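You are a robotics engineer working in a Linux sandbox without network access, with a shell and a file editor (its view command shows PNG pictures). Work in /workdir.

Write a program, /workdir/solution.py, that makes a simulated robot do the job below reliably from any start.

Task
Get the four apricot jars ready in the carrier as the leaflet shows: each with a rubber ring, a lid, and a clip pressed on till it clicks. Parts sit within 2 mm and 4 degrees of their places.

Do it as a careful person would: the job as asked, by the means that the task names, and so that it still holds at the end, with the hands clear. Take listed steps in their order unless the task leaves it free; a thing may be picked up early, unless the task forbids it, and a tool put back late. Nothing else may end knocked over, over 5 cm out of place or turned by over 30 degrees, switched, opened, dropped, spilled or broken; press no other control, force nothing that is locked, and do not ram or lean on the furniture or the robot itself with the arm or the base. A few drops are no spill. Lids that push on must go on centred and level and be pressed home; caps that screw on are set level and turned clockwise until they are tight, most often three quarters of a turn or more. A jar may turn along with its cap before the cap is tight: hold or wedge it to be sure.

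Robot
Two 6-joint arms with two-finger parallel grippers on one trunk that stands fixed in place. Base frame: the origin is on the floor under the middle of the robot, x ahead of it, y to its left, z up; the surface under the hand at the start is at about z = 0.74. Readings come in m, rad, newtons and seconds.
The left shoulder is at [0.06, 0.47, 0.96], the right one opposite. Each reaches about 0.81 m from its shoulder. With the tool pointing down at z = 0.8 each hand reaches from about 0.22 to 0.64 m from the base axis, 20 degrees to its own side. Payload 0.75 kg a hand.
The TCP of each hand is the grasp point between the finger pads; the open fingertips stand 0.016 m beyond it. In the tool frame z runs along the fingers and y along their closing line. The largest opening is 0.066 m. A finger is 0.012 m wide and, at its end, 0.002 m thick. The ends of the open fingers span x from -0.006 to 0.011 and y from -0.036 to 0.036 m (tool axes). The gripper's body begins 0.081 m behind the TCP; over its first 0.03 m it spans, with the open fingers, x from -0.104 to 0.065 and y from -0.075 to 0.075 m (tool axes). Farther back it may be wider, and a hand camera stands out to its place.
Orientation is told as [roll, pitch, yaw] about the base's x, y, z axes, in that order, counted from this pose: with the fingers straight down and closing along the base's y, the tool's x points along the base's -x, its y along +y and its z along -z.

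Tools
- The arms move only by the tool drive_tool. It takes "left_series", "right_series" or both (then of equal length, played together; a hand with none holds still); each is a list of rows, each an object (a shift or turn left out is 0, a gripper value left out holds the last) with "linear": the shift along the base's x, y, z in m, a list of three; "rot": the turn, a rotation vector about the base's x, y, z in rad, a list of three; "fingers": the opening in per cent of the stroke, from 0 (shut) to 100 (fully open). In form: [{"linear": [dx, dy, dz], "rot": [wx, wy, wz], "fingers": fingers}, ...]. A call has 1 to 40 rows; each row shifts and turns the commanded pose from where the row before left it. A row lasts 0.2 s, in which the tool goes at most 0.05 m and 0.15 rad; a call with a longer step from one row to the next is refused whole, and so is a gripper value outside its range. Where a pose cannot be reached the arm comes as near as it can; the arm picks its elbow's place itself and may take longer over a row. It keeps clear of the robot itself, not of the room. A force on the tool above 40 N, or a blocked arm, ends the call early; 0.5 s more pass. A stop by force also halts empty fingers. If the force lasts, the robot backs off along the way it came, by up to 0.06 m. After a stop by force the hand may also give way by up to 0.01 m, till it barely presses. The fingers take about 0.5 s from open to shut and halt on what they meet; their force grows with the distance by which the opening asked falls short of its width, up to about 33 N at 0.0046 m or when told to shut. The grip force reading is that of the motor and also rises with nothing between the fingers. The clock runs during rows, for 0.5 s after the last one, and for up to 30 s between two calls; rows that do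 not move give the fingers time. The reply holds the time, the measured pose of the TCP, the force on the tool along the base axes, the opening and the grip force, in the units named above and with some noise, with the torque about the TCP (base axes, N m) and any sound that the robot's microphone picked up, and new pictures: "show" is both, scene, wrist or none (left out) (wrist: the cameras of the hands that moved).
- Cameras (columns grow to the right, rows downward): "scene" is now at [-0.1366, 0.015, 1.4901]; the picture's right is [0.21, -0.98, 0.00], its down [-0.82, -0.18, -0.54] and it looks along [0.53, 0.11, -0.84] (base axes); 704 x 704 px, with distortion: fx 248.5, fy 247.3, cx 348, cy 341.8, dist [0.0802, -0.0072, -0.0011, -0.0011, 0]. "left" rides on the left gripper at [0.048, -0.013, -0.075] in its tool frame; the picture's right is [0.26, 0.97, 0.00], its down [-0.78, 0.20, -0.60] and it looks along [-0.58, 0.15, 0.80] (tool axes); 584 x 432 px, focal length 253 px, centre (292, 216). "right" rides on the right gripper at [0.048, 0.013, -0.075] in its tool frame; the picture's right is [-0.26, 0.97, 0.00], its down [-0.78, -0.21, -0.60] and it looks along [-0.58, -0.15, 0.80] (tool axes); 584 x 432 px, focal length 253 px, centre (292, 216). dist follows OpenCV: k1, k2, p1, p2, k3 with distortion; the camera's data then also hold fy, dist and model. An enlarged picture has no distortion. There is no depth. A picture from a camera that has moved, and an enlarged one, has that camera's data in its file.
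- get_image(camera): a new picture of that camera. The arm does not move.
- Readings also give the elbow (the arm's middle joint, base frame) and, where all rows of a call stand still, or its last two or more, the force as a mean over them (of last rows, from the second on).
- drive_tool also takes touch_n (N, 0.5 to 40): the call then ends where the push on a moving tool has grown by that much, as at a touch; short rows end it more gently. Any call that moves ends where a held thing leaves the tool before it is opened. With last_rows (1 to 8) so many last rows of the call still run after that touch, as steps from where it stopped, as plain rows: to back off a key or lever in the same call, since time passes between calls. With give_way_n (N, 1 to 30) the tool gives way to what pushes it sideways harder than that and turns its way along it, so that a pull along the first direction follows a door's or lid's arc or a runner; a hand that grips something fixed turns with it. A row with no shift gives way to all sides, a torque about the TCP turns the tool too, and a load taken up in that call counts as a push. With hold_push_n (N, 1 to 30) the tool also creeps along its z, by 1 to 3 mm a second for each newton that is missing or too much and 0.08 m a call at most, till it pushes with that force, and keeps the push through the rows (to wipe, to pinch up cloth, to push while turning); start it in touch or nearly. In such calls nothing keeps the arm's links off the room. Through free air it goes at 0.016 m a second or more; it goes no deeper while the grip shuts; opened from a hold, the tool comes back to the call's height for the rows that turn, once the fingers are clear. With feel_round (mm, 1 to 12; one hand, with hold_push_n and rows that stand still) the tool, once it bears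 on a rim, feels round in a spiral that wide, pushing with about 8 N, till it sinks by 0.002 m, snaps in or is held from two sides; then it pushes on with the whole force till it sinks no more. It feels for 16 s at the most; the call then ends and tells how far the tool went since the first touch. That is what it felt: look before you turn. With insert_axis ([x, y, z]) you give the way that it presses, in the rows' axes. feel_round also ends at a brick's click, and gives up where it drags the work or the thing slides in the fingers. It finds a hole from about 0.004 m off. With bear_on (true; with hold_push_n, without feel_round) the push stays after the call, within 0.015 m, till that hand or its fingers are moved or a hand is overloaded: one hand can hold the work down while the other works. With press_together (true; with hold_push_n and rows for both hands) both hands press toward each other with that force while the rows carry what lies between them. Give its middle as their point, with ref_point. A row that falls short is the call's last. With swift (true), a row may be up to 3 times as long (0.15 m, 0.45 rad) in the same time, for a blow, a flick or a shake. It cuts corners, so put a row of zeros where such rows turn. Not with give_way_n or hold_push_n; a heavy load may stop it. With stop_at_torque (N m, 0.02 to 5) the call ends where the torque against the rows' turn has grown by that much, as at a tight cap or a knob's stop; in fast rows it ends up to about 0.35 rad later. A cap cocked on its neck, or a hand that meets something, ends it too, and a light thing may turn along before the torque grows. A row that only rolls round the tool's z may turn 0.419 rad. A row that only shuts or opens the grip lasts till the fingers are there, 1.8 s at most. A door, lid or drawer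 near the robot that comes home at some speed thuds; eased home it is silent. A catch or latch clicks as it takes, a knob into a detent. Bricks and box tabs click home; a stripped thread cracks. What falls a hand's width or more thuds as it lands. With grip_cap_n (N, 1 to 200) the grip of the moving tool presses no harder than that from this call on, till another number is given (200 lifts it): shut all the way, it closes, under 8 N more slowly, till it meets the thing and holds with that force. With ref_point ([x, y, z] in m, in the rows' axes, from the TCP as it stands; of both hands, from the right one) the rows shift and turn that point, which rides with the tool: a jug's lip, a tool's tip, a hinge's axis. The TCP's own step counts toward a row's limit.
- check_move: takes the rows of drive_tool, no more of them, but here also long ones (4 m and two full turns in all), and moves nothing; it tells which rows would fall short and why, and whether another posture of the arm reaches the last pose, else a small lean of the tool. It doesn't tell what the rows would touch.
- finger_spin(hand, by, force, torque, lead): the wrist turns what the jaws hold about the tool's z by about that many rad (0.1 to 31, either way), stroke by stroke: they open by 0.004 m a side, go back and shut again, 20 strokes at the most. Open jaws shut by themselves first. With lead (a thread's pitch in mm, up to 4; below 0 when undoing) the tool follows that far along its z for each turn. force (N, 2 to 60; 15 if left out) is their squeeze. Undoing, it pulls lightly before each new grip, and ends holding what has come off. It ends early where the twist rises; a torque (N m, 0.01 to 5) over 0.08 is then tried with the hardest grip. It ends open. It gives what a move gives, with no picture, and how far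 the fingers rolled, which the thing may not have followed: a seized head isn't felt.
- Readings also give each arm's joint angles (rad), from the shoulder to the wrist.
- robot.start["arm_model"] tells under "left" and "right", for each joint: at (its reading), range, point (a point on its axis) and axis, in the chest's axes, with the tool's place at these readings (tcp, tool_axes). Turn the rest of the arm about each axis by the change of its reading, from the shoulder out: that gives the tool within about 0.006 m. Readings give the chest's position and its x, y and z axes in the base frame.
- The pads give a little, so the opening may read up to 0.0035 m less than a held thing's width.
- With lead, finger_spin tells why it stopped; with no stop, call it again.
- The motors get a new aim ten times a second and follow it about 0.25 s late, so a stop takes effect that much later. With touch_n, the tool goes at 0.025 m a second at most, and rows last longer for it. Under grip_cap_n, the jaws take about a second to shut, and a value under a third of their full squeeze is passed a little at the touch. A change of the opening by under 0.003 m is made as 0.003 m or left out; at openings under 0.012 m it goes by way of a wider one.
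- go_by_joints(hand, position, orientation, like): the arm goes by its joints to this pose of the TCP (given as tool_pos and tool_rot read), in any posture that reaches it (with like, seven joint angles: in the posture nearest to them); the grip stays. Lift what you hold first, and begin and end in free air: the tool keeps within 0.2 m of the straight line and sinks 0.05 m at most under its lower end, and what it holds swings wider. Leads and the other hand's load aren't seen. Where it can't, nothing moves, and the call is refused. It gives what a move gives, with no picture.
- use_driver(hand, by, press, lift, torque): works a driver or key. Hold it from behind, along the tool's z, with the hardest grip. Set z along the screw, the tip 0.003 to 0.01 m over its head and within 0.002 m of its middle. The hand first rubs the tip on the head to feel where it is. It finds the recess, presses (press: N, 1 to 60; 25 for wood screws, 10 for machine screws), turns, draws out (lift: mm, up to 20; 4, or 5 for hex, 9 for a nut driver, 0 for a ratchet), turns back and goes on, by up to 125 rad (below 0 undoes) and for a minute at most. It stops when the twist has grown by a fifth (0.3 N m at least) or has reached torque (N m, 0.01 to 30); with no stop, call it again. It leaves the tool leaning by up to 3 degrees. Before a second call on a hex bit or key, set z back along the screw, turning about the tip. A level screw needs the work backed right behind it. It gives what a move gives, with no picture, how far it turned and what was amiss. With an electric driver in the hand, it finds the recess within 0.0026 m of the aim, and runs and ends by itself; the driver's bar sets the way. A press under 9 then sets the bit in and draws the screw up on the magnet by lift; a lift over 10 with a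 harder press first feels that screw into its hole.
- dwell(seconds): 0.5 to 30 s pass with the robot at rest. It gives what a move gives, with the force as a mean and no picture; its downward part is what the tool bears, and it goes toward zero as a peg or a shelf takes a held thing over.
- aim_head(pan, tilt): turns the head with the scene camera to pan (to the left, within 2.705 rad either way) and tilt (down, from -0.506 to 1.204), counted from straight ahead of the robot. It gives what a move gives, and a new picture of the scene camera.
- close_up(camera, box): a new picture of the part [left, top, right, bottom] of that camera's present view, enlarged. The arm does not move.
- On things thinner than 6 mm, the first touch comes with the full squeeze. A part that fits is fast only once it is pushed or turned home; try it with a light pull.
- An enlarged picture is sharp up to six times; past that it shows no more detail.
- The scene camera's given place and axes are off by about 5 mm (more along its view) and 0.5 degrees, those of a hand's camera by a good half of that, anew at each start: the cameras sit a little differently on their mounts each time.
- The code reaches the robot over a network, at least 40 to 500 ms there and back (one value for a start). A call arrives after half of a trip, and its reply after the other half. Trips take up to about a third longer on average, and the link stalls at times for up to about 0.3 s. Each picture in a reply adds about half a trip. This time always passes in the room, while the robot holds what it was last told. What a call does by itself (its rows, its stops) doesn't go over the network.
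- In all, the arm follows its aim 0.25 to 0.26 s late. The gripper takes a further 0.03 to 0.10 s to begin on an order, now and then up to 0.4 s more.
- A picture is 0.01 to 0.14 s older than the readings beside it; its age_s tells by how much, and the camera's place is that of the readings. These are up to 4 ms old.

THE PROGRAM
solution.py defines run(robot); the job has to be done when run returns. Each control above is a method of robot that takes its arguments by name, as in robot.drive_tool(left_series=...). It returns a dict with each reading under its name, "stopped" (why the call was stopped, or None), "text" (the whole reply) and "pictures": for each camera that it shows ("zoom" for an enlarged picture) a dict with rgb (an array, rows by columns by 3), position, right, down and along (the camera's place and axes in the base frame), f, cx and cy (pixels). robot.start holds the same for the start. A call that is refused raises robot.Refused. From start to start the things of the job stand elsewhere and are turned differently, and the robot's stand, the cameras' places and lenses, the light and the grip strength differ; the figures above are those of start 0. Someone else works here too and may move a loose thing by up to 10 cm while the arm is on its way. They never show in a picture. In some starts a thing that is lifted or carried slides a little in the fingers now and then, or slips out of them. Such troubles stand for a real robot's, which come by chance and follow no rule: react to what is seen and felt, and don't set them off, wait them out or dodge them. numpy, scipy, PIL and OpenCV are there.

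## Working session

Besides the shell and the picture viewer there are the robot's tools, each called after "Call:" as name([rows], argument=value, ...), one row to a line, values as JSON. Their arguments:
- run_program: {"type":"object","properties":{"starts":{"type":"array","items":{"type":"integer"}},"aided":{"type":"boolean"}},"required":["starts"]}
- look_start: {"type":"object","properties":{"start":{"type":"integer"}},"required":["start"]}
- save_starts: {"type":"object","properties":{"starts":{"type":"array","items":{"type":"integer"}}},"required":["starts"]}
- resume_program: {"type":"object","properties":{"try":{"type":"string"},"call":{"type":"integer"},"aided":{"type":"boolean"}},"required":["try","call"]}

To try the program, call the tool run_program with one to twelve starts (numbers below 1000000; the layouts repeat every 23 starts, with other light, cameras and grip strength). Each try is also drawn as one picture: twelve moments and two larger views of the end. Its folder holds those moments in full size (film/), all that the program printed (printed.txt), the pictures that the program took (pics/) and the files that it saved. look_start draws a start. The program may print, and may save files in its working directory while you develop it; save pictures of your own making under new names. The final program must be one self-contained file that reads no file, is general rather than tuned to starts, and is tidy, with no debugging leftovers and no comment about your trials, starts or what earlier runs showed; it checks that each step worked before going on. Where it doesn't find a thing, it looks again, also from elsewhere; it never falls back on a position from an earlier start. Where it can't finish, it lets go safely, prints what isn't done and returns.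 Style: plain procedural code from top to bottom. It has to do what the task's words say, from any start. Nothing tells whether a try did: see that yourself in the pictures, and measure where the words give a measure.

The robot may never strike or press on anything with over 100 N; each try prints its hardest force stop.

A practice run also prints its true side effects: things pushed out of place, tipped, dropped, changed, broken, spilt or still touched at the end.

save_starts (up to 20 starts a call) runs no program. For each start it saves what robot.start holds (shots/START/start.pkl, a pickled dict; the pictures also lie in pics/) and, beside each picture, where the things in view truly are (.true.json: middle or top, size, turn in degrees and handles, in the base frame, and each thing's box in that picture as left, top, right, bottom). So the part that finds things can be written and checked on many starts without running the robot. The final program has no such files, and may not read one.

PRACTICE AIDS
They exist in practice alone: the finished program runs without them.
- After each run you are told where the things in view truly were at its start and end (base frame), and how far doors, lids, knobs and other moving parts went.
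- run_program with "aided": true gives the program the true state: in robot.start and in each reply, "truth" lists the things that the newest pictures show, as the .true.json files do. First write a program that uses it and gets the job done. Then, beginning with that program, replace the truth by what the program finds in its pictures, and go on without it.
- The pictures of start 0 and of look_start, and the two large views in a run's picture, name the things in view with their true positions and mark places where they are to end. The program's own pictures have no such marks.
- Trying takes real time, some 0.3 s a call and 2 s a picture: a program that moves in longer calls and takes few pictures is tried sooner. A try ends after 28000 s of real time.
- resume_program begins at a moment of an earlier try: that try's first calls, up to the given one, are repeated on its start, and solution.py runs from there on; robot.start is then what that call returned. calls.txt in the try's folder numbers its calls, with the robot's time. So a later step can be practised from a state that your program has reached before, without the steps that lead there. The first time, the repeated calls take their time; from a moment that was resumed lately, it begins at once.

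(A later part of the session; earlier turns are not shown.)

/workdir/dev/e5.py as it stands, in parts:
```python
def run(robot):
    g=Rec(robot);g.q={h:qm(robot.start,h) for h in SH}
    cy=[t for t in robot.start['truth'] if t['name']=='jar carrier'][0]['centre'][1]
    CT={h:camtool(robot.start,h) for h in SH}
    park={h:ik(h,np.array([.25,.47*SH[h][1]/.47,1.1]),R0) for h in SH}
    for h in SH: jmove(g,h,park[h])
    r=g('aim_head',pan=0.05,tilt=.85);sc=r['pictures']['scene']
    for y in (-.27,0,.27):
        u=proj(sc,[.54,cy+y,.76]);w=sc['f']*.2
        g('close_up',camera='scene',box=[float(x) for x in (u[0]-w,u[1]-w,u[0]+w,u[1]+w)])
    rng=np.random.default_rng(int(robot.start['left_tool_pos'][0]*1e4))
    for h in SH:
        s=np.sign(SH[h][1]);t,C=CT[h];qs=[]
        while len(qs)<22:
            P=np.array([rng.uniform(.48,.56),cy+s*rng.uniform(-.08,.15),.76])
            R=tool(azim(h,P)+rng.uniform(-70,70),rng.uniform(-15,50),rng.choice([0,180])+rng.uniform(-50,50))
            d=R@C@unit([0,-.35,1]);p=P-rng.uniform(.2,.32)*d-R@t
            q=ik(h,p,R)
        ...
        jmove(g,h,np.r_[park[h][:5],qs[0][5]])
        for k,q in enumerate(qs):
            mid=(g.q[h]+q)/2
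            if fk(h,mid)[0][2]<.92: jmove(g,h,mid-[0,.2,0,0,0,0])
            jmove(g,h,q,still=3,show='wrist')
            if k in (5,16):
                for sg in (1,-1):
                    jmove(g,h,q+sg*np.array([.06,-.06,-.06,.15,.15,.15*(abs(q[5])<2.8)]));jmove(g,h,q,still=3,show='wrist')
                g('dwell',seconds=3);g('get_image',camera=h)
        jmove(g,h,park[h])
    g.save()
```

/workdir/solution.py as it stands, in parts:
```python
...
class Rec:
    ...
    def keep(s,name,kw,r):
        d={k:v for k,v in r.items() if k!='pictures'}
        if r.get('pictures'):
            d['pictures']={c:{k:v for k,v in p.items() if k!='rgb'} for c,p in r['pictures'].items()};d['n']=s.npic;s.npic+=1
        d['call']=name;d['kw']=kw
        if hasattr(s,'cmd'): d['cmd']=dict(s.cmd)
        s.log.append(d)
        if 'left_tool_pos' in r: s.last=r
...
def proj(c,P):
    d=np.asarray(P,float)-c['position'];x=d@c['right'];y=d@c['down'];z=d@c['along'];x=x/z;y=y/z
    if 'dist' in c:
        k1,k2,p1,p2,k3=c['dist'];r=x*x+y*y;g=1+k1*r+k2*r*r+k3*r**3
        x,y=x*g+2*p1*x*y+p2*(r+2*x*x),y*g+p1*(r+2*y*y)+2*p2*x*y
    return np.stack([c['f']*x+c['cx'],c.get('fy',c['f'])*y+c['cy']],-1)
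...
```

```bash
mkdir -p /workdir/src && cd /workdir/src && cat > a_head.py <<'EOF'
"""Gets four apricot jars ready in their carrier: jars, then rings, lids and clips.

The board under the carrier is found in the scene camera, and both arms are calibrated against it
with their own cameras. Each part is then found, measured from close by, carried (by way of the
table where one grip cannot do it), set in its place and checked there.

Lengths are in metres and angles in radians. A pose is a 4 x 4 matrix, and most helpers take stacks
of poses. The dict `s` carries the robot and all that is known about the scene.
"""
import cv2
import numpy as np
from scipy.spatial.transform import Rotation

X, Y, Z = np.eye(3)
DEG = np.pi / 180
HANDS = ("left", "right")


# ---------------------------------------------------------------- geometry

def unit(v):
    return v / np.linalg.norm(v, axis=-1, keepdims=True)


def shift(x=0.0, y=0.0, z=0.0):
    x, y, z = np.broadcast_arrays(x, y, z)
    pose = np.tile(np.eye(4), x.shape + (1, 1))
    pose[..., :3, 3] = np.stack([x, y, z], -1)
    return pose


def spin(axis, angle):
    """The turn about coordinate axis 0, 1 or 2."""
    i, j = (axis + 1) % 3, (axis + 2) % 3
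    pose = np.tile(np.eye(4), np.shape(angle) + (1, 1))
    pose[..., i, i] = pose[..., j, j] = np.cos(angle)
    pose[..., j, i] = np.sin(angle)
    pose[..., i, j] = -np.sin(angle)
    return pose


def pose_of(six):
    """The pose for a shift and a rotation vector."""
    pose = shift(*six[:3])
    pose[:3, :3] = Rotation.from_rotvec(six[3:]).as_matrix()
    return pose


def nudged(pose, six):
    """The pose shifted, and turned about its own origin, along the outer axes."""
    out = pose.copy()
    out[:3, 3] += six[:3]
    out[:3, :3] = Rotation.from_rotvec(six[3:]).as_matrix() @ pose[:3, :3]
    return out


def gap(start, end):
    """The nudge that takes one pose to another."""
    return np.r_[end[:3, 3] - start[:3, 3], Rotation.from_matrix(end[:3, :3] @ start[:3, :3].T).as_rotvec()]


def inv(pose):
    return np.linalg.inv(pose)


def carry(pose, points):
    return points @ np.swapaxes(pose[..., :3, :3], -1, -2) + pose[..., None, :3, 3]


def grid(*axes):
    """Every combination of the values, as one flat array for each axis."""
    return [a.ravel() for a in np.meshgrid(*axes, indexing="ij")]


def jacobian(function, x, step=1e-5):
    value = function(x)
    return value, np.stack([(function(x + step * e) - value) / step for e in np.eye(len(x))], -1)

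EOF
cat > b_arm.py <<'EOF'

# ---------------------------------------------------------------- the arms

SHOULDER = {"left": np.array([0.06, 0.47, 0.96]), "right": np.array([0.06, -0.47, 0.96])}
JOINT_SIGNS = {"left": np.array([-1, 1, 1, -1, 1, -1]), "right": np.ones(6)}
UPPER_ARM, ELBOW_OFFSET, FOREARM, HAND_LENGTH = 0.3, 0.05955, 0.3, 0.1997
JOINT_LOW = np.array([-2.0, -1.5, 0.42, -2.8, 0.28, -2.95])
JOINT_HIGH = np.array([2.0, 1.15, 2.75, 2.8, 1.95, 2.95])
DOWN = spin(1, np.pi)
STROKE = 0.066

# An arm's errors: joint offsets, the camera's mount and the arm's foot, with their likely sizes.
ERROR_SIZES = np.r_[[0.02] * 3, [0.04] * 3, [0.003] * 3, [0.005] * 3, [0.01] * 3, [0.012] * 3]


def links(hand, q):
    """Poses of the forearm (at the elbow) and of the tool for joint angles q."""
    q = np.moveaxis(q, -1, 0)
    upper = shift(*SHOULDER[hand]) @ spin(2, q[0]) @ spin(1, q[1])
    fore = upper @ shift(ELBOW_OFFSET, 0, UPPER_ARM) @ spin(1, q[2] - np.pi / 2)
    wrist = fore @ shift(FOREARM) @ spin(0, q[3]) @ spin(1, q[4]) @ spin(0, q[5])
    return fore, wrist @ shift(HAND_LENGTH) @ spin(1, np.pi / 2)


def solve_joints(hand, tool):
    """Joint angles, elbow up and wrist bent forward, that put the tool at a pose."""
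    wrist = tool[..., :3, 3] - HAND_LENGTH * tool[..., :3, 2] - SHOULDER[hand]
    upper, span = np.hypot(ELBOW_OFFSET, UPPER_ARM), np.linalg.norm(wrist, axis=-1)
    waist = np.arctan2(wrist[..., 1], wrist[..., 0])
    rise = np.arcsin(wrist[..., 2] / span) + np.arccos(
        np.clip((upper ** 2 + span ** 2 - FOREARM ** 2) / (2 * upper * span), -1, 1))
    bend = np.arccos(np.clip((span ** 2 - upper ** 2 - FOREARM ** 2) / (2 * upper * FOREARM), -1, 1))
    shoulder = np.arctan2(UPPER_ARM, ELBOW_OFFSET) - rise
    m = spin(1, rise - bend) @ spin(2, -waist) @ tool @ spin(1, -np.pi / 2)
    return np.stack([waist, shoulder, bend - rise - shoulder + np.pi / 2, np.arctan2(m[..., 1, 0], -m[..., 2, 0]),
                     np.arccos(np.clip(m[..., 0, 0], -1, 1)), np.arctan2(m[..., 0, 1], m[..., 0, 2])], -1)


def joint_room(q):
    """How far the nearest joint is from the end of its useful range; negative outside."""
    return np.minimum(q - JOINT_LOW, JOINT_HIGH - q).min(-1)


def foot(hand, errors):
    return shift(*SHOULDER[hand]) @ pose_of(errors[12:]) @ shift(*-SHOULDER[hand])


def tool_at(arm, q, errors=None):
    """Where the tool truly is when the motors read q."""
    errors = arm["errors"] if errors is None else errors
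    return foot(arm["hand"], errors) @ links(arm["hand"], q + errors[:6])[1]


def joints_for(arm, tool):
    """What the motors must read for the tool to be truly at a pose."""
    return solve_joints(arm["hand"], inv(foot(arm["hand"], arm["errors"])) @ tool) - arm["errors"][:6]


def mount(arm, errors=None):
    """The camera's true pose in the tool's frame."""
    return nudged(arm["mount"], (arm["errors"] if errors is None else errors)[6:12])


def leaning(point, azimuth, tilt, roll=0.0):
    """Tool poses at a point, with the fingers leaning from straight down toward an azimuth."""
    return shift(*point) @ spin(2, azimuth) @ spin(1, -tilt) @ DOWN @ spin(2, roll)


def bearing(hand, point):
    return np.arctan2(point[1] - SHOULDER[hand][1], point[0] - SHOULDER[hand][0])


def new_arm(start, hand):
    model = start["arm_model"][hand]
    tool = shift(*(np.array(model["tcp"]) + [0, 0, SHOULDER[hand][2]]))
    tool[:3, :3] = Rotation.from_matrix(np.transpose(model["tool_axes"])).as_matrix()
    return {"hand": hand, "mount": inv(tool) @ stated_pose(start["pictures"][hand]), "errors": np.zeros(18),
            "sightings": [], "load": None, "trim": np.zeros((2, 6))}

EOF
cat > c_motion.py <<'EOF'

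# ---------------------------------------------------------------- motion

# How far each joint gives under the arm's weight (per metre of lever), and how far it sticks.
SAG = np.array([0.0, 0.045, 0.02, 0.02, 0.02, 0.0])
STICK = np.array([0.003, 0.014, 0.005, 0.003, 0.004, 0.003])


def command(s, name, **arguments):
    """Calls the robot and takes its readings over."""
    reply = getattr(s["robot"], name)(**arguments)
    take_readings(s, reply)
    return reply


def take_readings(s, reply):
    """The joint readings are coarse, so they are sharpened with the reading of the tool's place."""
    for hand in HANDS:
        if hand + "_tool_pos" in reply:
            q = np.delete(reply[hand + "_joint angles"], 2) * JOINT_SIGNS[hand]
            place, slope = jacobian(lambda x: links(hand, x)[1][:3, 3], q)
            miss = np.array(reply[hand + "_tool_pos"]) - place
            s[hand].update(q=q + slope.T @ np.linalg.solve(slope @ slope.T + 0.03 * np.eye(3), miss),
                           opening=reply[hand + "_opening"], force=np.array(reply[hand + "_wrist_force"]))


def tool_now(arm):
    return tool_at(arm, arm["q"])


def sag(hand, q):
    """How far the joints lie beyond their aims under the arm's weight, friction aside."""
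    def height(x):
        fore, tool = links(hand, x)
        return 0.45 * (fore @ shift(0.15))[2, 3] + 0.55 * (tool @ shift(0, 0, -0.12))[2, 3]
    return -SAG * jacobian(height, q)[1] * 1.5


def rows_along(hand, aims, pace):
    """Rows that take the commanded pose through joint aims, on straight lines in joint space."""
    rows = []
    for start, end in zip(aims, aims[1:]):
        count = max(1, int(np.ceil(np.abs(end - start).max() / (0.16 * pace))))
        while True:
            poses = links(hand, np.linspace(start, end, count + 1))[1]
            steps = np.array([gap(a, b) for a, b in zip(poses, poses[1:])])
            over = max(np.linalg.norm(steps[:, :3], axis=1).max() / (0.045 * pace),
                       np.linalg.norm(steps[:, 3:], axis=1).max() / (0.145 * min(1, 1.5 * pace)))
            if over <= 1:
                break
            count = int(np.ceil(count * over))
        rows += [{"linear": step[:3].tolist(), "rot": step[3:].tolist()} for step in steps]
    return rows


def drive(s, arm, aims, pace=1.0, fingers=None, rest=0, **options):
    """Sends joint aims as rows. After a stop or a shortfall the commanded pose is no longer known."""
    rows = rows_along(arm["hand"], [arm["aim"], *aims], pace) + [{"linear": [0, 0, 0]}] * rest
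    if fingers is not None:
        rows[0] = dict(rows[0], fingers=float(np.clip(100 * fingers / STROKE, 0, 100)))
    arm["aim"] = aims[-1]
    for first in range(0, len(rows), 40):
        reply = command(s, "drive_tool", **{arm["hand"] + "_series": rows[first:first + 40]}, **options)
        if reply["stopped"] or "out of reach" in reply["text"]:
            arm["lost"] = True
            arm["aim"] = arm["q"] - sag(arm["hand"], arm["q"])
            break
    return reply


def set_aim(s, arm, aim):
    """Goes to a joint aim in free air by the joints, which makes the commanded pose known."""
    tool = links(arm["hand"], aim)[1]
    command(s, "go_by_joints", hand=arm["hand"], position=tool[:3, 3].tolist(),
            orientation=Rotation.from_matrix((tool @ DOWN)[:3, :3]).as_euler("xyz").tolist(),
            like=np.insert(aim * JOINT_SIGNS[arm["hand"]], 2, 0).tolist())
    arm.update(aim=aim, lost=False)


def move(s, arm, path, pace=1.0, **options):
    """Moves through joint readings, aiming off for sag and for friction."""
    aims, before = [], arm["q"]
    for q in path:
        way = np.clip((q - before) / 0.0015, -1, 1)
        aims.append(q - sag(arm["hand"], q) + way * STICK)
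        before = q
    return drive(s, arm, aims, pace, **options)

EOF
cat > d_pictures.py <<'EOF'

# ---------------------------------------------------------------- pictures and outlines
#
# An outline is an array with a row for each edge point: place (0:3), direction of the edge (3:6), a
# direction across it (6:9), the mix of red, green and blue that grows that way (9:12; all zero where
# any change counts) and whether it can be seen (12).

LIGHTER = np.array([1, 1, 1]) / 3
WARMER = np.array([0.5, 0, -0.5])
REDDER = np.array([0.5, -0.5, 0])
COOLER = np.array([0, 0.5, 0.5])
ANY = np.zeros(3)


def stated_pose(picture):
    pose = shift(*picture["position"])
    pose[:3, :3] = Rotation.from_matrix(np.transpose([picture[k] for k in ("right", "down", "along")])).as_matrix()
    return pose


def new_view(picture, pose):
    rgb = np.asarray(picture["rgb"], np.float32)
    return {"pose": pose, "f": picture["f"], "centre": np.array([picture["cx"], picture["cy"]]),
            "dist": picture.get("dist"), "image": cv2.GaussianBlur(rgb, (0, 0), 0.7),
            "size": np.array(rgb.shape[1::-1]), "hidden": np.zeros(rgb.shape[:2], np.uint8)}


def project(view, points):
    local = (points - view["pose"][:3, 3]) @ view["pose"][:3, :3]
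    flat = local[..., :2] / np.maximum(local[..., 2:], 1e-3)
    if view["dist"] is not None:
        r2 = (flat ** 2).sum(-1, keepdims=True)
        flat = flat * (1 + view["dist"][0] * r2 + view["dist"][1] * r2 ** 2)
    return view["f"] * flat + view["centre"]


def sample(image, pixels, smooth=cv2.INTER_LINEAR):
    """The image at a two-dimensional array of pixel places."""
    return cv2.remap(image, (pixels - 0.5).astype(np.float32), None, smooth, borderMode=cv2.BORDER_REPLICATE)


def hide(view, points, margin=3):
    """Marks what a convex body covers in a view."""
    hull = cv2.convexHull(np.clip(project(view, points), -9000, 9000).astype(np.int32))
    cv2.fillConvexPoly(view["hidden"], hull, 1)
    cv2.polylines(view["hidden"], [hull], True, 1, 2 * margin + 1)


def edge_rows(points, along, across, mix, seen=True):
    rows = np.empty((len(points), 13))
    rows[:, :3], rows[:, 3:6], rows[:, 6:9], rows[:, 9:12], rows[:, 12] = points, along, across, mix, seen
    return rows


def line_edge(start, end, across, mix, step, seen=True):
    start, end = np.array(start), np.array(end)
    count = max(2, round(np.linalg.norm(end - start) / step))
    points = start + (np.arange(count)[:, None] + 0.5) / count * (end - start)
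    return edge_rows(points, unit(end - start), across, mix, seen)


def spokes(count):
    angle = np.arange(count) * 2 * np.pi / count
    return np.c_[np.cos(angle), np.sin(angle), np.zeros(count)]


def circle_edge(radius, height, mix, count=40, seen=True):
    """A circle about the z axis; the mix grows outward."""
    out = spokes(count)
    return edge_rows(radius * out + np.multiply.outer(height, Z), np.cross(Z, out), out, mix, seen)


def box_edges(centre, half, eye, mix):
    """The silhouette of a box; the mix grows outward."""
    edges, axes = [], np.eye(3)
    for k, a, b in zip(*grid(range(3), (-1, 1), (-1, 1))):
        i, j = (k + 1) % 3, (k + 2) % 3
        middle = centre + a * half[i] * axes[i] + b * half[j] * axes[j]
        reach = (half[k] - 0.002) * axes[k]
        if ((eye - middle)[i] * a > 0) != ((eye - middle)[j] * b > 0):
            edges.append(line_edge(middle - reach, middle + reach, a * axes[i] + b * axes[j], mix, 0.005))
    return edges


def placed(outline, pose):
    out = np.broadcast_to(outline, pose.shape[:-2] + outline.shape).copy()
    turn = np.swapaxes(pose[..., :3, :3], -1, -2)
    out[..., :3] = carry(pose, outline[:, :3])
    out[..., 3:6], out[..., 6:9] = outline[:, 3:6] @ turn, outline[:, 6:9] @ turn
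    return out


def outline_in(view, shape, pose):
    """A shape's outline in its own frame, as the view sees it at a pose."""
    outline = shape((inv(pose) @ view["pose"])[:3, 3])
    return outline[outline[:, 12] > 0]


def trace(view, edges):
    """Pixel places and pixel normals of edge points, and which of them the view shows."""
    at = project(view, edges[..., :3])
    along = project(view, edges[..., :3] + 1e-4 * edges[..., 3:6]) - at
    across = project(view, edges[..., :3] + 1e-4 * edges[..., 6:9]) - at
    normal = unit(along[..., ::-1] * [-1, 1] + 1e-12)
    normal *= np.sign((normal * across).sum(-1, keepdims=True))
    pixel = np.clip(at, 0, view["size"] - 1).astype(int)
    shown = ((at > 3) & (at < view["size"] - 3)).all(-1) & (view["hidden"][pixel[..., 1], pixel[..., 0]] == 0)
    return at, normal, shown


def response(slope, mix):
    """How strongly a change of colour across an edge agrees with the expected one."""
    return np.where(mix.any(-1), (slope * mix).sum(-1), 0.8 * np.sqrt((slope ** 2).mean(-1)))


def match_edges(view, edges, reach):
    """For each shown edge point the best picture edge within reach (pixels) along its normal."""
    at, normal, shown = trace(view, edges)
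    index = np.flatnonzero(shown)
    if not len(index):
        return index, at[index], normal[index], 0
    at, normal, offsets = at[index], normal[index], np.arange(-reach - 1, reach + 1.01, 0.5)
    line = at[:, None] + offsets[:, None] * normal[:, None]
    side = 1.2 * normal[:, None, ::-1] * [-1, 1]
    profile = sum(sample(view["image"], line + k * side, cv2.INTER_CUBIC) for k in (-1, 0, 1)) / 3
    slope = (profile[:, 2:] - profile[:, :-2]) / (profile.mean(1, keepdims=True) + 10)
    strength = response(slope, edges[index, None, 9:12])
    before, middle, after = strength[:, :-2], strength[:, 1:-1], strength[:, 2:]
    peak = (middle >= before) & (middle > after) & (middle > 0.02)
    score = np.sqrt(np.abs(middle)) * peak * np.exp(-0.5 * (offsets[2:-2] / reach) ** 2)
    best = np.arange(len(index)), score.argmax(1)
    fine = 0.25 * (before - after)[best] / np.minimum((before - 2 * middle + after)[best], -1e-9)
    found = at + (offsets[2:-2][best[1]] + fine)[:, None] * normal
    good = score[best] > 0
    return index[good], found[good], normal[good], len(index)


def fit_pose(views, shape, pose, spread, reaches, prior=None):
    """Fits a shape's pose to the edges in the views.

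    `spread` is how far the pose may be from `prior` (shift and turn, along the outer axes). Gives the
    pose, its information matrix, and the share and the number of edge points that lie on an edge.
    """
    prior = pose if prior is None else prior
    hold = np.diag(1 / np.square(spread))
    for reach in reaches:
        misses, slopes, shown = [], [], 0
        for view in views:
            edges = placed(outline_in(view, shape, pose), pose)
            index, found, normal, count = match_edges(view, edges, reach)
            points, shown = edges[index, :3], shown + count
            at = project(view, points)
            pull = np.stack([((project(view, points + 1e-5 * e) - at) * normal).sum(1) / 1e-5 for e in np.eye(3)], 1)
            misses.append(((at - found) * normal).sum(1))
            slopes.append(np.c_[pull, np.cross(points - pose[:3, 3], pull)])
        miss, slope, step = np.concatenate(misses), np.vstack(slopes), np.zeros(6)
        for width in np.maximum(0.7, 0.7 * reach * 0.8 ** np.arange(6)):
            weight = 2 / (1 + ((miss + slope @ step) / width) ** 2) ** 2
            information = slope.T @ (weight[:, None] * slope)
            step = -np.linalg.solve(information + hold, slope.T @ (weight * miss) + hold @ gap(prior, pose))
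        pose = nudged(pose, step)
    hits = int((np.abs(miss + slope @ step) < 0.9).sum())
    return pose, information, hits / max(shown, 1), hits


def score_poses(view, outline, poses, blur, cap=0.05):
    """How well an outline lies on the picture's edges at each of many poses."""
    if blur not in view:
        soft = cv2.GaussianBlur(np.log(view["image"] + 10), (0, 0), blur)
        view[blur] = np.stack([cv2.Sobel(soft, cv2.CV_32F, *d) / 8 for d in ((1, 0), (0, 1))], 2)
    scores = []
    for part in np.array_split(poses, 1 + len(poses) * len(outline) // 100000):
        at, normal, shown = trace(view, placed(outline, part))
        pixel = np.clip(at, 0, view["size"] - 1).astype(int)
        slopes = view[blur][pixel[..., 1], pixel[..., 0]]
        slope = slopes[..., 0, :] * normal[..., :1] + slopes[..., 1, :] * normal[..., 1:]
        scores.append((np.clip(response(slope, outline[:, 9:12]) / cap, 0, 1) * shown).mean(1))
    return np.concatenate(scores)


def zoom_box(view, points):
    """The part of a view, of the view's own shape, that just holds some points."""
    pixels = project(view, points)
    half = view["size"] / 2 * np.clip((np.ptp(pixels, axis=0) / view["size"]).max(), 1 / 6, 1)
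    middle = np.clip((pixels.min(0) + pixels.max(0)) / 2, half, view["size"] - half)
    return np.clip(np.r_[middle - half, middle + half], 0, np.tile(view["size"], 2)).tolist()


def around(point, radius):
    return point + radius * np.vstack([np.eye(3), -np.eye(3)])


def scene_view(s, points):
    """An enlarged picture from the scene camera that holds some points."""
    picture = command(s, "close_up", camera="scene", box=zoom_box(s["scene"], points))["pictures"]["zoom"]
    return new_view(picture, s["scene"]["pose"])


def hand_view(s, arm, points=None):
    """A picture from a hand's camera, enlarged to hold some points if they are given."""
    hand = arm["hand"]
    if points is None:
        picture = command(s, "get_image", camera=hand)["pictures"][hand]
    else:
        box = zoom_box(dict(arm["lens"], pose=tool_now(arm) @ mount(arm)), points)
        picture = command(s, "close_up", camera=hand, box=box)["pictures"]["zoom"]
    arm["q"] = solve_joints(hand, stated_pose(picture) @ inv(arm["mount"]))
    view = new_view(picture, tool_now(arm) @ mount(arm))
    view.update(q=arm["q"], tool=tool_now(arm))
    for finger in finger_corners(arm["opening"]):
        hide(view, carry(view["tool"], finger), round(view["f"] / 80))
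    return view

EOF
cat > e_shapes.py <<'EOF'

# ---------------------------------------------------------------- the shapes of things

# The board's frame has its origin on the mat, under the middle of the carrier.
MAT_NEAR, MAT_FAR, MAT_SIDE = -0.1068, 0.1363, 0.3717
POCKETS = [np.array([x, y, 0]) for x in (0.045, -0.045) for y in (-0.045, 0.045)]
POCKET_INNER, POCKET_OUTER, POCKET_TOP = 0.0321, 0.0351, 0.0295
BLOCK_HALF = np.array([0.0083, 0.0193, 0.0114])
BLOCKS = [np.array([x, y, BLOCK_HALF[2]]) for x, y in ((-0.085, 0.16), (-0.085, 0.235), (-0.085, 0.31), (-0.06, -0.165))]
RAIL_HALF = np.array([0.0295, 0.0038, 0.0046])
RAILS = [np.array([x, y + side, RAIL_HALF[2]])
         for x in (0.033, 0.105) for y in (-0.165, -0.24) for side in (-0.016, 0.016)]


def board_shape(eye):
    corners = [(MAT_NEAR, -MAT_SIDE, 0), (MAT_NEAR, MAT_SIDE, 0), (MAT_FAR, MAT_SIDE, 0), (MAT_FAR, -MAT_SIDE, 0)]
    edges = [line_edge(a, b, out, WARMER, 0.007)
             for a, b, out in zip(corners, corners[1:] + corners[:1], (-X, Y, X, -Y))]
    for pocket in POCKETS:
        rim = np.vstack([circle_edge(POCKET_INNER, POCKET_TOP, LIGHTER), circle_edge(POCKET_OUTER, POCKET_TOP, -LIGHTER)])
        edges.append(placed(rim, shift(*pocket)))
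    for centres, half in ((BLOCKS, BLOCK_HALF), (RAILS, RAIL_HALF)):
        for centre in centres:
            edges += box_edges(centre, half, eye, COOLER)
    return np.vstack(edges)


def finger_corners(opening):
    """Corners of the two fingers in the tool's frame."""
    sections = [(0.016, -0.006, 0.007, 0.002), (-0.045, -0.028, 0.028, 0.018), (-0.06, -0.028, 0.028, 0.022)]
    return [np.array([[x, side * (opening / 2 + y), z] for z, low, high, thick in sections
                      for x in (low, high) for y in (0, thick)]) for side in (-1, 1)]

EOF
cat > f_calib.py <<'EOF'

# ---------------------------------------------------------------- finding the board, calibrating the arms

TABLE_GUESS = 0.74
BOARD_THICKNESS = 0.009


def plan_view(view, frame, low, high, cell):
    """A view laid flat onto the xy plane of a frame: the picture and the place of each of its cells."""
    x, y = np.meshgrid(np.arange(low[0], high[0], cell), np.arange(low[1], high[1], cell), indexing="ij")
    places = carry(frame, np.stack([x, y, 0 * x], -1))
    return sample(view["image"], project(view, places)), places


def park_joints(hand):
    side = np.sign(SHOULDER[hand][1])
    return solve_joints(hand, leaning([0.26, 0.53 * side, 1.08], 0.3 * side, 0.15))


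def turn_head(s, point):
    way = point - s["scene"]["pose"][:3, 3]
    reply = command(s, "aim_head", pan=float(np.arctan2(way[1], way[0])),
                    tilt=float(np.arctan2(-way[2], np.hypot(*way[:2]))))
    s["scene"] = new_view(reply["pictures"]["scene"], stated_pose(reply["pictures"]["scene"]))


def carrier_guess(s):
    """The middle of the dark green patch of the carrier's size that lies within the arms' reach."""
    flat, places = plan_view(s["scene"], shift(0, 0, TABLE_GUESS + 0.02), (0.25, -0.5), (0.8, 0.5), 0.004)
    red, green, blue = np.moveaxis(np.log(flat + 5), -1, 0)
    greenness = cv2.blur(np.clip(green - 0.75 * red - 0.25 * blue, 0, 0.4), (45, 45))
    return places[np.unravel_index(greenness.argmax(), greenness.shape)]


def find_board(s):
    """Finds the board, and corrects the scene camera so that the board lies level in it."""
    for aim in ([0.55, 0, TABLE_GUESS], [0.55, 0.25, TABLE_GUESS], [0.55, -0.25, TABLE_GUESS]):
        turn_head(s, np.array(aim))
        guess = carrier_guess(s)
        guess[2] = TABLE_GUESS + BOARD_THICKNESS
        view = scene_view(s, around(guess, 0.44))
        board = shift(*guess)
        for step, turn, blur in ((0.007, 3 * DEG, 3.0), (0.002, 0.7 * DEG, 1.5)):
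            x, y, yaw = grid(*[np.arange(-7, 8) * size for size in (step, step, turn)])
            poses = board @ shift(x, y) @ spin(2, yaw)
            board = poses[score_poses(view, outline_in(view, board_shape, board)[::3], poses, blur).argmax()]
        views = [view] + [scene_view(s, around(carry(board, y * Y)[0], 0.2)) for y in (-0.26, 0, 0.26)]
        spread = [0.01] * 3 + [0.02] * 3
        board = fit_pose(views[:1], board_shape, board, spread, (5, 4, 3, 2))[0]
        board, _, share, _ = fit_pose(views[1:], board_shape, board, spread, (4, 3, 2, 1.5, 1.5))
        if share > 0.4:
            s["board"] = shift(*board[:3, 3]) @ spin(2, np.arctan2(board[1, 0], board[0, 0]))
            s["scene"]["pose"] = s["board"] @ inv(board) @ s["scene"]["pose"]
            return True
    return False


def sight_board(s, view, spread, reaches):
    """The camera's true pose by the board in a hand's view, with its weights; None if unclear."""
    board, information, share, hits = fit_pose([view], board_shape, view.get("board", s["board"]), spread, reaches,
                                               s["board"])
    if share < 0.35 or hits < 80:
        return None
    covariance = 3 * np.linalg.inv(information + np.diag(1 / np.square(spread)))
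    weights = np.linalg.cholesky(np.linalg.inv(covariance + np.diag([0.0002 ** 2] * 3 + [0.0005 ** 2] * 3))).T
    return {"q": view["q"], "board": inv(view["pose"]) @ board, "weights": weights}


def search_board(s, view):
    """Turns a hand's view until the board's outline lies on the picture."""
    outline, board = outline_in(view, board_shape, s["board"])[::3], s["board"]
    for step, count, blur in ((1.0 * DEG, 7, 2.5), (0.35 * DEG, 3, 1.2)):
        steps = np.arange(-count, count + 1) * step
        a, b, c = grid(steps, steps, 2 * steps[np.abs(steps) < 4 * step])
        poses = view["pose"] @ spin(0, a) @ spin(1, b) @ spin(2, c) @ inv(view["pose"]) @ board
        board = poses[score_poses(view, outline, poses, blur).argmax()]
    view["board"] = board


def fit_errors(s, arm):
    """Fits the arm's errors to all its sightings of the board; gives each sighting's misfit."""
    q = np.array([sighting["q"] for sighting in arm["sightings"]])

    def misfits(errors):
        cameras = tool_at(arm, q, errors) @ mount(arm, errors)
        return np.concatenate([sighting["weights"] @ gap(s["board"], camera @ sighting["board"])
                               for sighting, camera in zip(arm["sightings"], cameras)])

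    for width in (30, 10, 4, 2, 2):
        miss, slope = jacobian(misfits, arm["errors"])
        sizes = np.sqrt((miss.reshape(-1, 6) ** 2).mean(1))
        weight = np.repeat(1 / (1 + (sizes / max(width, np.median(sizes))) ** 2) ** 2, 6)
        arm["errors"] = arm["errors"] - np.linalg.solve(
            slope.T @ (weight[:, None] * slope) + np.diag(ERROR_SIZES ** -2),
            slope.T @ (weight * miss) + arm["errors"] / ERROR_SIZES ** 2)
    return sizes


def calibration_postures(s, arm, count):
    """Postures, as unlike each other as may be, from which the hand's camera sees the board well."""
    side = np.sign(SHOULDER[arm["hand"]][1])
    along, swing, tilt, roll, distance = grid((0.0, 0.1, 0.2), np.arange(-75, 76, 25) * DEG, np.arange(-15, 50, 15) * DEG,
                                              np.arange(0, 360, 30) * DEG, (0.22, 0.28))
    targets = carry(s["board"], np.c_[0 * along - 0.03, side * along, 0 * along])
    tools = leaning(targets.T, bearing(arm["hand"], targets.T) + swing, tilt, roll)
    gaze = (tools @ arm["mount"])[:, :3, :3] @ unit(np.array([0, -0.35, 1]))
    tools[:, :3, 3] -= gaze * distance[:, None] + tools[:, :3, :3] @ arm["mount"][:3, 3]
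    q = solve_joints(arm["hand"], tools)
    corners = carry(inv(s["board"]) @ tools, np.array([[0, 0, 0.02], [-0.11, 0, -0.1], [0.07, 0, -0.08]]))
    q = q[(joint_room(q) > 0.05) & (gaze[:, 2] < -0.65) & (np.abs(q[:, 3]) < 1.8)
          & (corners[..., 2].min(1) > 0.145) & (corners[..., 0].max(1) < 0.06)]
    scaled, chosen = q * [3, 2, 2, 1.5, 1.5, 0.8], [np.abs(q - np.median(q, axis=0)).sum(1).argmin()]
    while len(chosen) < count:
        chosen.append(np.linalg.norm(scaled[:, None] - scaled[chosen], axis=2).min(1).argmax())
    return sorted(q[chosen], key=lambda posture: posture[5])


def calibrate(s, arm):
    """Looks at the board from many postures and fits the arm's errors to what is seen."""
    views = []
    for q in calibration_postures(s, arm, 14):
        travel(s, arm, q, rest=2)
        view = hand_view(s, arm)
        search_board(s, view)
        sighting = sight_board(s, view, [0.01] * 3 + [0.1] * 3, (6, 5, 4, 3, 2, 1.5))
        arm["sightings"] += [sighting] if sighting else []
        views.append(view)
    if len(arm["sightings"]) < 5:
        return False
    for reaches in ((3, 2, 1.5), (1.5, 1.5)):
        fit_errors(s, arm)
        for view in views:
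            view.update(pose=tool_at(arm, view["q"]) @ mount(arm), board=s["board"])
        arm["sightings"] = [x for x in (sight_board(s, view, [0.01] * 3 + [0.05] * 3, reaches) for view in views) if x]
    sizes = fit_errors(s, arm)
    note("calibrated", arm["hand"], np.round(sizes, 1), np.round(arm["errors"] * 1000, 1))
    return (sizes < 3).sum() >= 8


def travel(s, arm, q, **options):
    middle = (arm["q"] + q) / 2
    path = [q] if tool_at(arm, middle)[2, 3] > 0.93 else [middle - [0, 0.2, 0, 0, 0, 0], q]
    return move(s, arm, path, **options)


def begin(robot):
    s = {"robot": robot}
    for hand in HANDS:
        s[hand] = new_arm(robot.start, hand)
        s[hand]["lens"] = new_view(robot.start["pictures"][hand], np.eye(4))
    s["scene"] = new_view(robot.start["pictures"]["scene"], stated_pose(robot.start["pictures"]["scene"]))
    take_readings(s, robot.start)
    for hand in HANDS:
        set_aim(s, s[hand], s[hand]["q"] - sag(hand, s[hand]["q"]))
        move(s, s[hand], [park_joints(hand)])
    return s

EOF
cat > ../dev/devlog.py <<'EOF'

# ================================================================ development only
import pickle, time, os, sys, traceback
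np.set_printoptions(precision=4, suppress=True, linewidth=170)
LOG = []; VIEWS = []; DEV = {"n": 0, "t0": time.time()}
def note(*a): print("[%d]" % DEV["n"], *a, flush=True)
_command = command
def command(s, name, **kw):
    r = _command(s, name, **kw); DEV["n"] += 1
    d = {k: v for k, v in r.items() if k != "pictures"}
    d.update(call=name, kw=kw, n=DEV["n"], aim={h: np.array(s[h].get("aim", np.zeros(6))) for h in HANDS}, q={h: s[h]["q"].copy() for h in HANDS},
             load={h: s[h]["load"] and s[h]["load"].get("kind") for h in HANDS}, npics=len(r.get("pictures") or {}), lost={h: s[h].get("lost") for h in HANDS})
    LOG.append(d)
    if r.get("truth"): s["truth"] = r["truth"]
    if r.get("stopped"): note("STOPPED", r["stopped"])
    for line in r["text"].split("\n"):
        if "reach" in line or "sound" in line or "click" in line or "thud" in line: note("TEXT", line)
    return r
_new_view = new_view
def new_view(picture, pose):
    v = _new_view(picture, pose); v["call"] = DEV["n"]; VIEWS.append(v); return v
def strip(x):
    if isinstance(x, dict): return {k: strip(v) for k, v in x.items() if k not in ("robot", "image") and not isinstance(k, float)}
    if isinstance(x, list): return [strip(v) for v in x]
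    return x
def snapshot(s, name=None):
    pickle.dump(strip(s), open(name or "state_%d.pkl" % DEV["n"], "wb"))
def finish():
    pickle.dump(LOG, open("log.pkl", "wb"))
    pickle.dump([{k: (np.packbits(x) if k == "hidden" else x) for k, x in strip(v).items()} for v in VIEWS], open("views.pkl", "wb"))
    print("calls", DEV["n"], "pictures", sum(d["npics"] for d in LOG), "real %.0f s" % (time.time() - DEV["t0"]), "cpu %.0f s" % time.process_time())
def restore(robot, path):
    s = pickle.load(open(path, "rb")); s["robot"] = robot; return s
def run(robot):
    try: experiment(robot)
    except Exception: traceback.print_exc(file=sys.stdout)
    finally: finish()
EOF
cat > ../dev/x1.py <<'EOF'
def experiment(robot):
    s = begin(robot)
    print(find_board(s), s["board"][:3, 3], np.degrees(np.arctan2(s["board"][1, 0], s["board"][0, 0])))
    for hand in HANDS:
        print(calibrate(s, s[hand]))
        travel(s, s[hand], park_joints(hand))
    snapshot(s)
EOF
cat > ../dev/mk.sh <<'EOF'
#!/bin/bash
cd /workdir; cat src/[a-z]_*.py dev/devlog.py "${@/#/dev/}" > solution.py; python3 -m py_compile solution.py && rm -rf __pycache__
EOF
chmod +x ../dev/mk.sh; ../dev/mk.sh x1.py
```

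```text
(no output)
```

Call:
run_program(starts=[0,19], aided=true)

```text
start 0: the program ran to its end; ended at 123 s after 67 calls; force stops 0; side effects: none; picture: runs/011_start0/film.png
truly, at the start (base frame, m): jar carrier middle [0.54, 0.025, 0.764], turned -90.0 degrees; apricot jar middle [0.615, 0.225, 0.798], turned -90.0 degrees; rubber ring middle [0.645, -0.14, 0.761], turned -90.0 degrees; tin lid middle [0.694, -0.31, 0.752], turned 29.0 degrees; apricot jar middle [0.622, 0.484, 0.768], turned -4.0 degrees; rubber ring middle [0.645, -0.215, 0.761], turned -90.0 degrees; tin lid middle [0.573, -0.305, 0.754], turned -90.0 degrees; apricot jar middle [0.525, 0.225, 0.798], turned -90.0 degrees; rubber ring middle [0.573, -0.14, 0.761], turned -90.0 degrees; tin lid middle [0.497, -0.305, 0.754], turned -90.0 degrees; apricot jar middle [0.521, 0.347, 0.798], turned -167.0 degrees; rubber ring middle [0.573, -0.215, 0.761], turned -90.0 degrees; tin lid middle [0.497, -0.225, 0.754], turned -90.0 degrees; spring clip middle [0.42, 0.176, 0.753], turned -91.0 degrees; spring clip middle [0.455, 0.26, 0.767], turned -90.0 degrees; spring clip middle [0.439, 0.385, 0.755], turned -113.0 degrees
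truly, at the end (base frame, m): jar carrier middle [0.54, 0.025, 0.764], turned -90.0 degrees; apricot jar middle [0.615, 0.225, 0.798], turned -90.0 degrees; rubber ring middle [0.645, -0.14, 0.761], turned -90.0 degrees; tin lid middle [0.694, -0.31, 0.752], turned 29.0 degrees; apricot jar middle [0.622, 0.484, 0.768], turned -4.0 degrees; rubber ring middle [0.645, -0.215, 0.761], turned -90.0 degrees; tin lid middle [0.573, -0.305, 0.754], turned -90.0 degrees; apricot jar middle [0.525, 0.225, 0.798], turned -90.0 degrees; rubber ring middle [0.573, -0.14, 0.761], turned -90.0 degrees; tin lid middle [0.497, -0.305, 0.754], turned -90.0 degrees; apricot jar middle [0.521, 0.347, 0.798], turned -167.0 degrees; rubber ring middle [0.573, -0.215, 0.761], turned -90.0 degrees; tin lid middle [0.497, -0.225, 0.754], turned -90.0 degrees; spring clip middle [0.42, 0.176, 0.753], turned -91.0 degrees; spring clip middle [0.455, 0.26, 0.767], turned -90.0 degrees; spring clip middle [0.439, 0.385, 0.755], turned -113.0 degrees
True [0.5427 0.0283 0.7495] -0.02693572252792298
[37] calibrated left [0.8 1.  0.4 0.6 1.1 0.4 0.5 1.  0.7 0.4 0.6 1.5 0.6 0.7] [-8.6  2.8  2.7 34.4  4.8 28.9 -2.7  0.5  2.   2.5 -1.2  0.5  4.3  1.6  0.   2.9 -5.2 -3.1]
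True
[66] calibrated right [0.4 0.5 0.6 0.3 0.4 0.4 0.5 0.3 0.5 0.6 0.7 0.5 0.7 0.6] [ -4.2  -2.    1.8  21.4 -16.7  28.1   1.4   0.9  -2.3   4.8  -7.1   0.4  -0.5   1.4  -0.5   1.8  -0.1  -1.5]
True
calls 67 pictures 33 real 109 s cpu 11 s

start 19: the program ran to its end; ended at 142 s after 67 calls; force stops 0; side effects: none; picture: runs/011_start19/film.png
truly, at the start (base frame, m): jar carrier middle [0.54, 0.125, 0.764], turned -90.0 degrees; apricot jar middle [0.615, 0.325, 0.798], turned -90.0 degrees; rubber ring middle [0.645, -0.04, 0.761], turned -90.0 degrees; tin lid middle [0.648, -0.195, 0.754], turned 158.0 degrees; apricot jar middle [0.599, 0.586, 0.769], turned 173.0 degrees; rubber ring middle [0.645, -0.115, 0.761], turned -90.0 degrees; tin lid middle [0.573, -0.205, 0.754], turned -90.0 degrees; apricot jar middle [0.766, 0.42, 0.768], turned 83.0 degrees; rubber ring middle [0.573, -0.04, 0.761], turned -90.0 degrees; tin lid middle [0.472, -0.268, 0.752], turned -83.0 degrees; apricot jar middle [0.512, 0.331, 0.798], turned 155.0 degrees; rubber ring middle [0.573, -0.115, 0.761], turned -90.0 degrees; tin lid middle [0.412, -0.095, 0.752], turned 27.0 degrees; spring clip middle [0.426, 0.32, 0.755], turned 74.0 degrees; spring clip middle [0.407, 0.377, 0.76], turned 17.0 degrees; spring clip middle [0.415, 0.475, 0.753], turned -157.0 degrees
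truly, at the end (base frame, m): jar carrier middle [0.54, 0.125, 0.764], turned -90.0 degrees; apricot jar middle [0.615, 0.325, 0.798], turned -90.0 degrees; rubber ring middle [0.645, -0.04, 0.761], turned -90.0 degrees; tin lid middle [0.648, -0.195, 0.754], turned 158.0 degrees; apricot jar middle [0.599, 0.586, 0.769], turned 173.0 degrees; rubber ring middle [0.645, -0.115, 0.761], turned -90.0 degrees; tin lid middle [0.573, -0.205, 0.754], turned -90.0 degrees; apricot jar middle [0.766, 0.42, 0.768], turned 83.0 degrees; rubber ring middle [0.573, -0.04, 0.761], turned -90.0 degrees; tin lid middle [0.472, -0.268, 0.752], turned -83.0 degrees; apricot jar middle [0.512, 0.331, 0.798], turned 155.0 degrees; rubber ring middle [0.573, -0.115, 0.761], turned -90.0 degrees; tin lid middle [0.412, -0.095, 0.752], turned 27.0 degrees; spring clip middle [0.426, 0.32, 0.755], turned 74.0 degrees; spring clip middle [0.407, 0.377, 0.76], turned 17.0 degrees; spring clip middle [0.415, 0.475, 0.753], turned -157.0 degrees
True [0.5377 0.1238 0.7495] -0.2843262093331179
[37] calibrated left [0.5 0.6 0.9 0.6 0.5 1.4 0.9 0.8 0.3 0.4 1.3 0.4 0.7 0.8] [  0.8   0.7 -10.6 -17.9  26.7  33.5   1.5   3.2   1.5  -4.   -1.1   0.    2.3   1.9  -0.7  -1.7   4.4   0.3]
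True
[66] calibrated right [0.5 0.8 0.3 0.8 0.7 0.8 0.5 0.6 0.5 0.6 0.6 0.9 0.6 0.3] [  9.8   7.1 -13.  -63.2  13.3  95.2   1.1   1.4   1.5  -2.3  -0.8   1.3  -5.9   4.6  -2.5  -2.5  -3.6   3.5]
True
calls 67 pictures 33 real 120 s cpu 11 s
```

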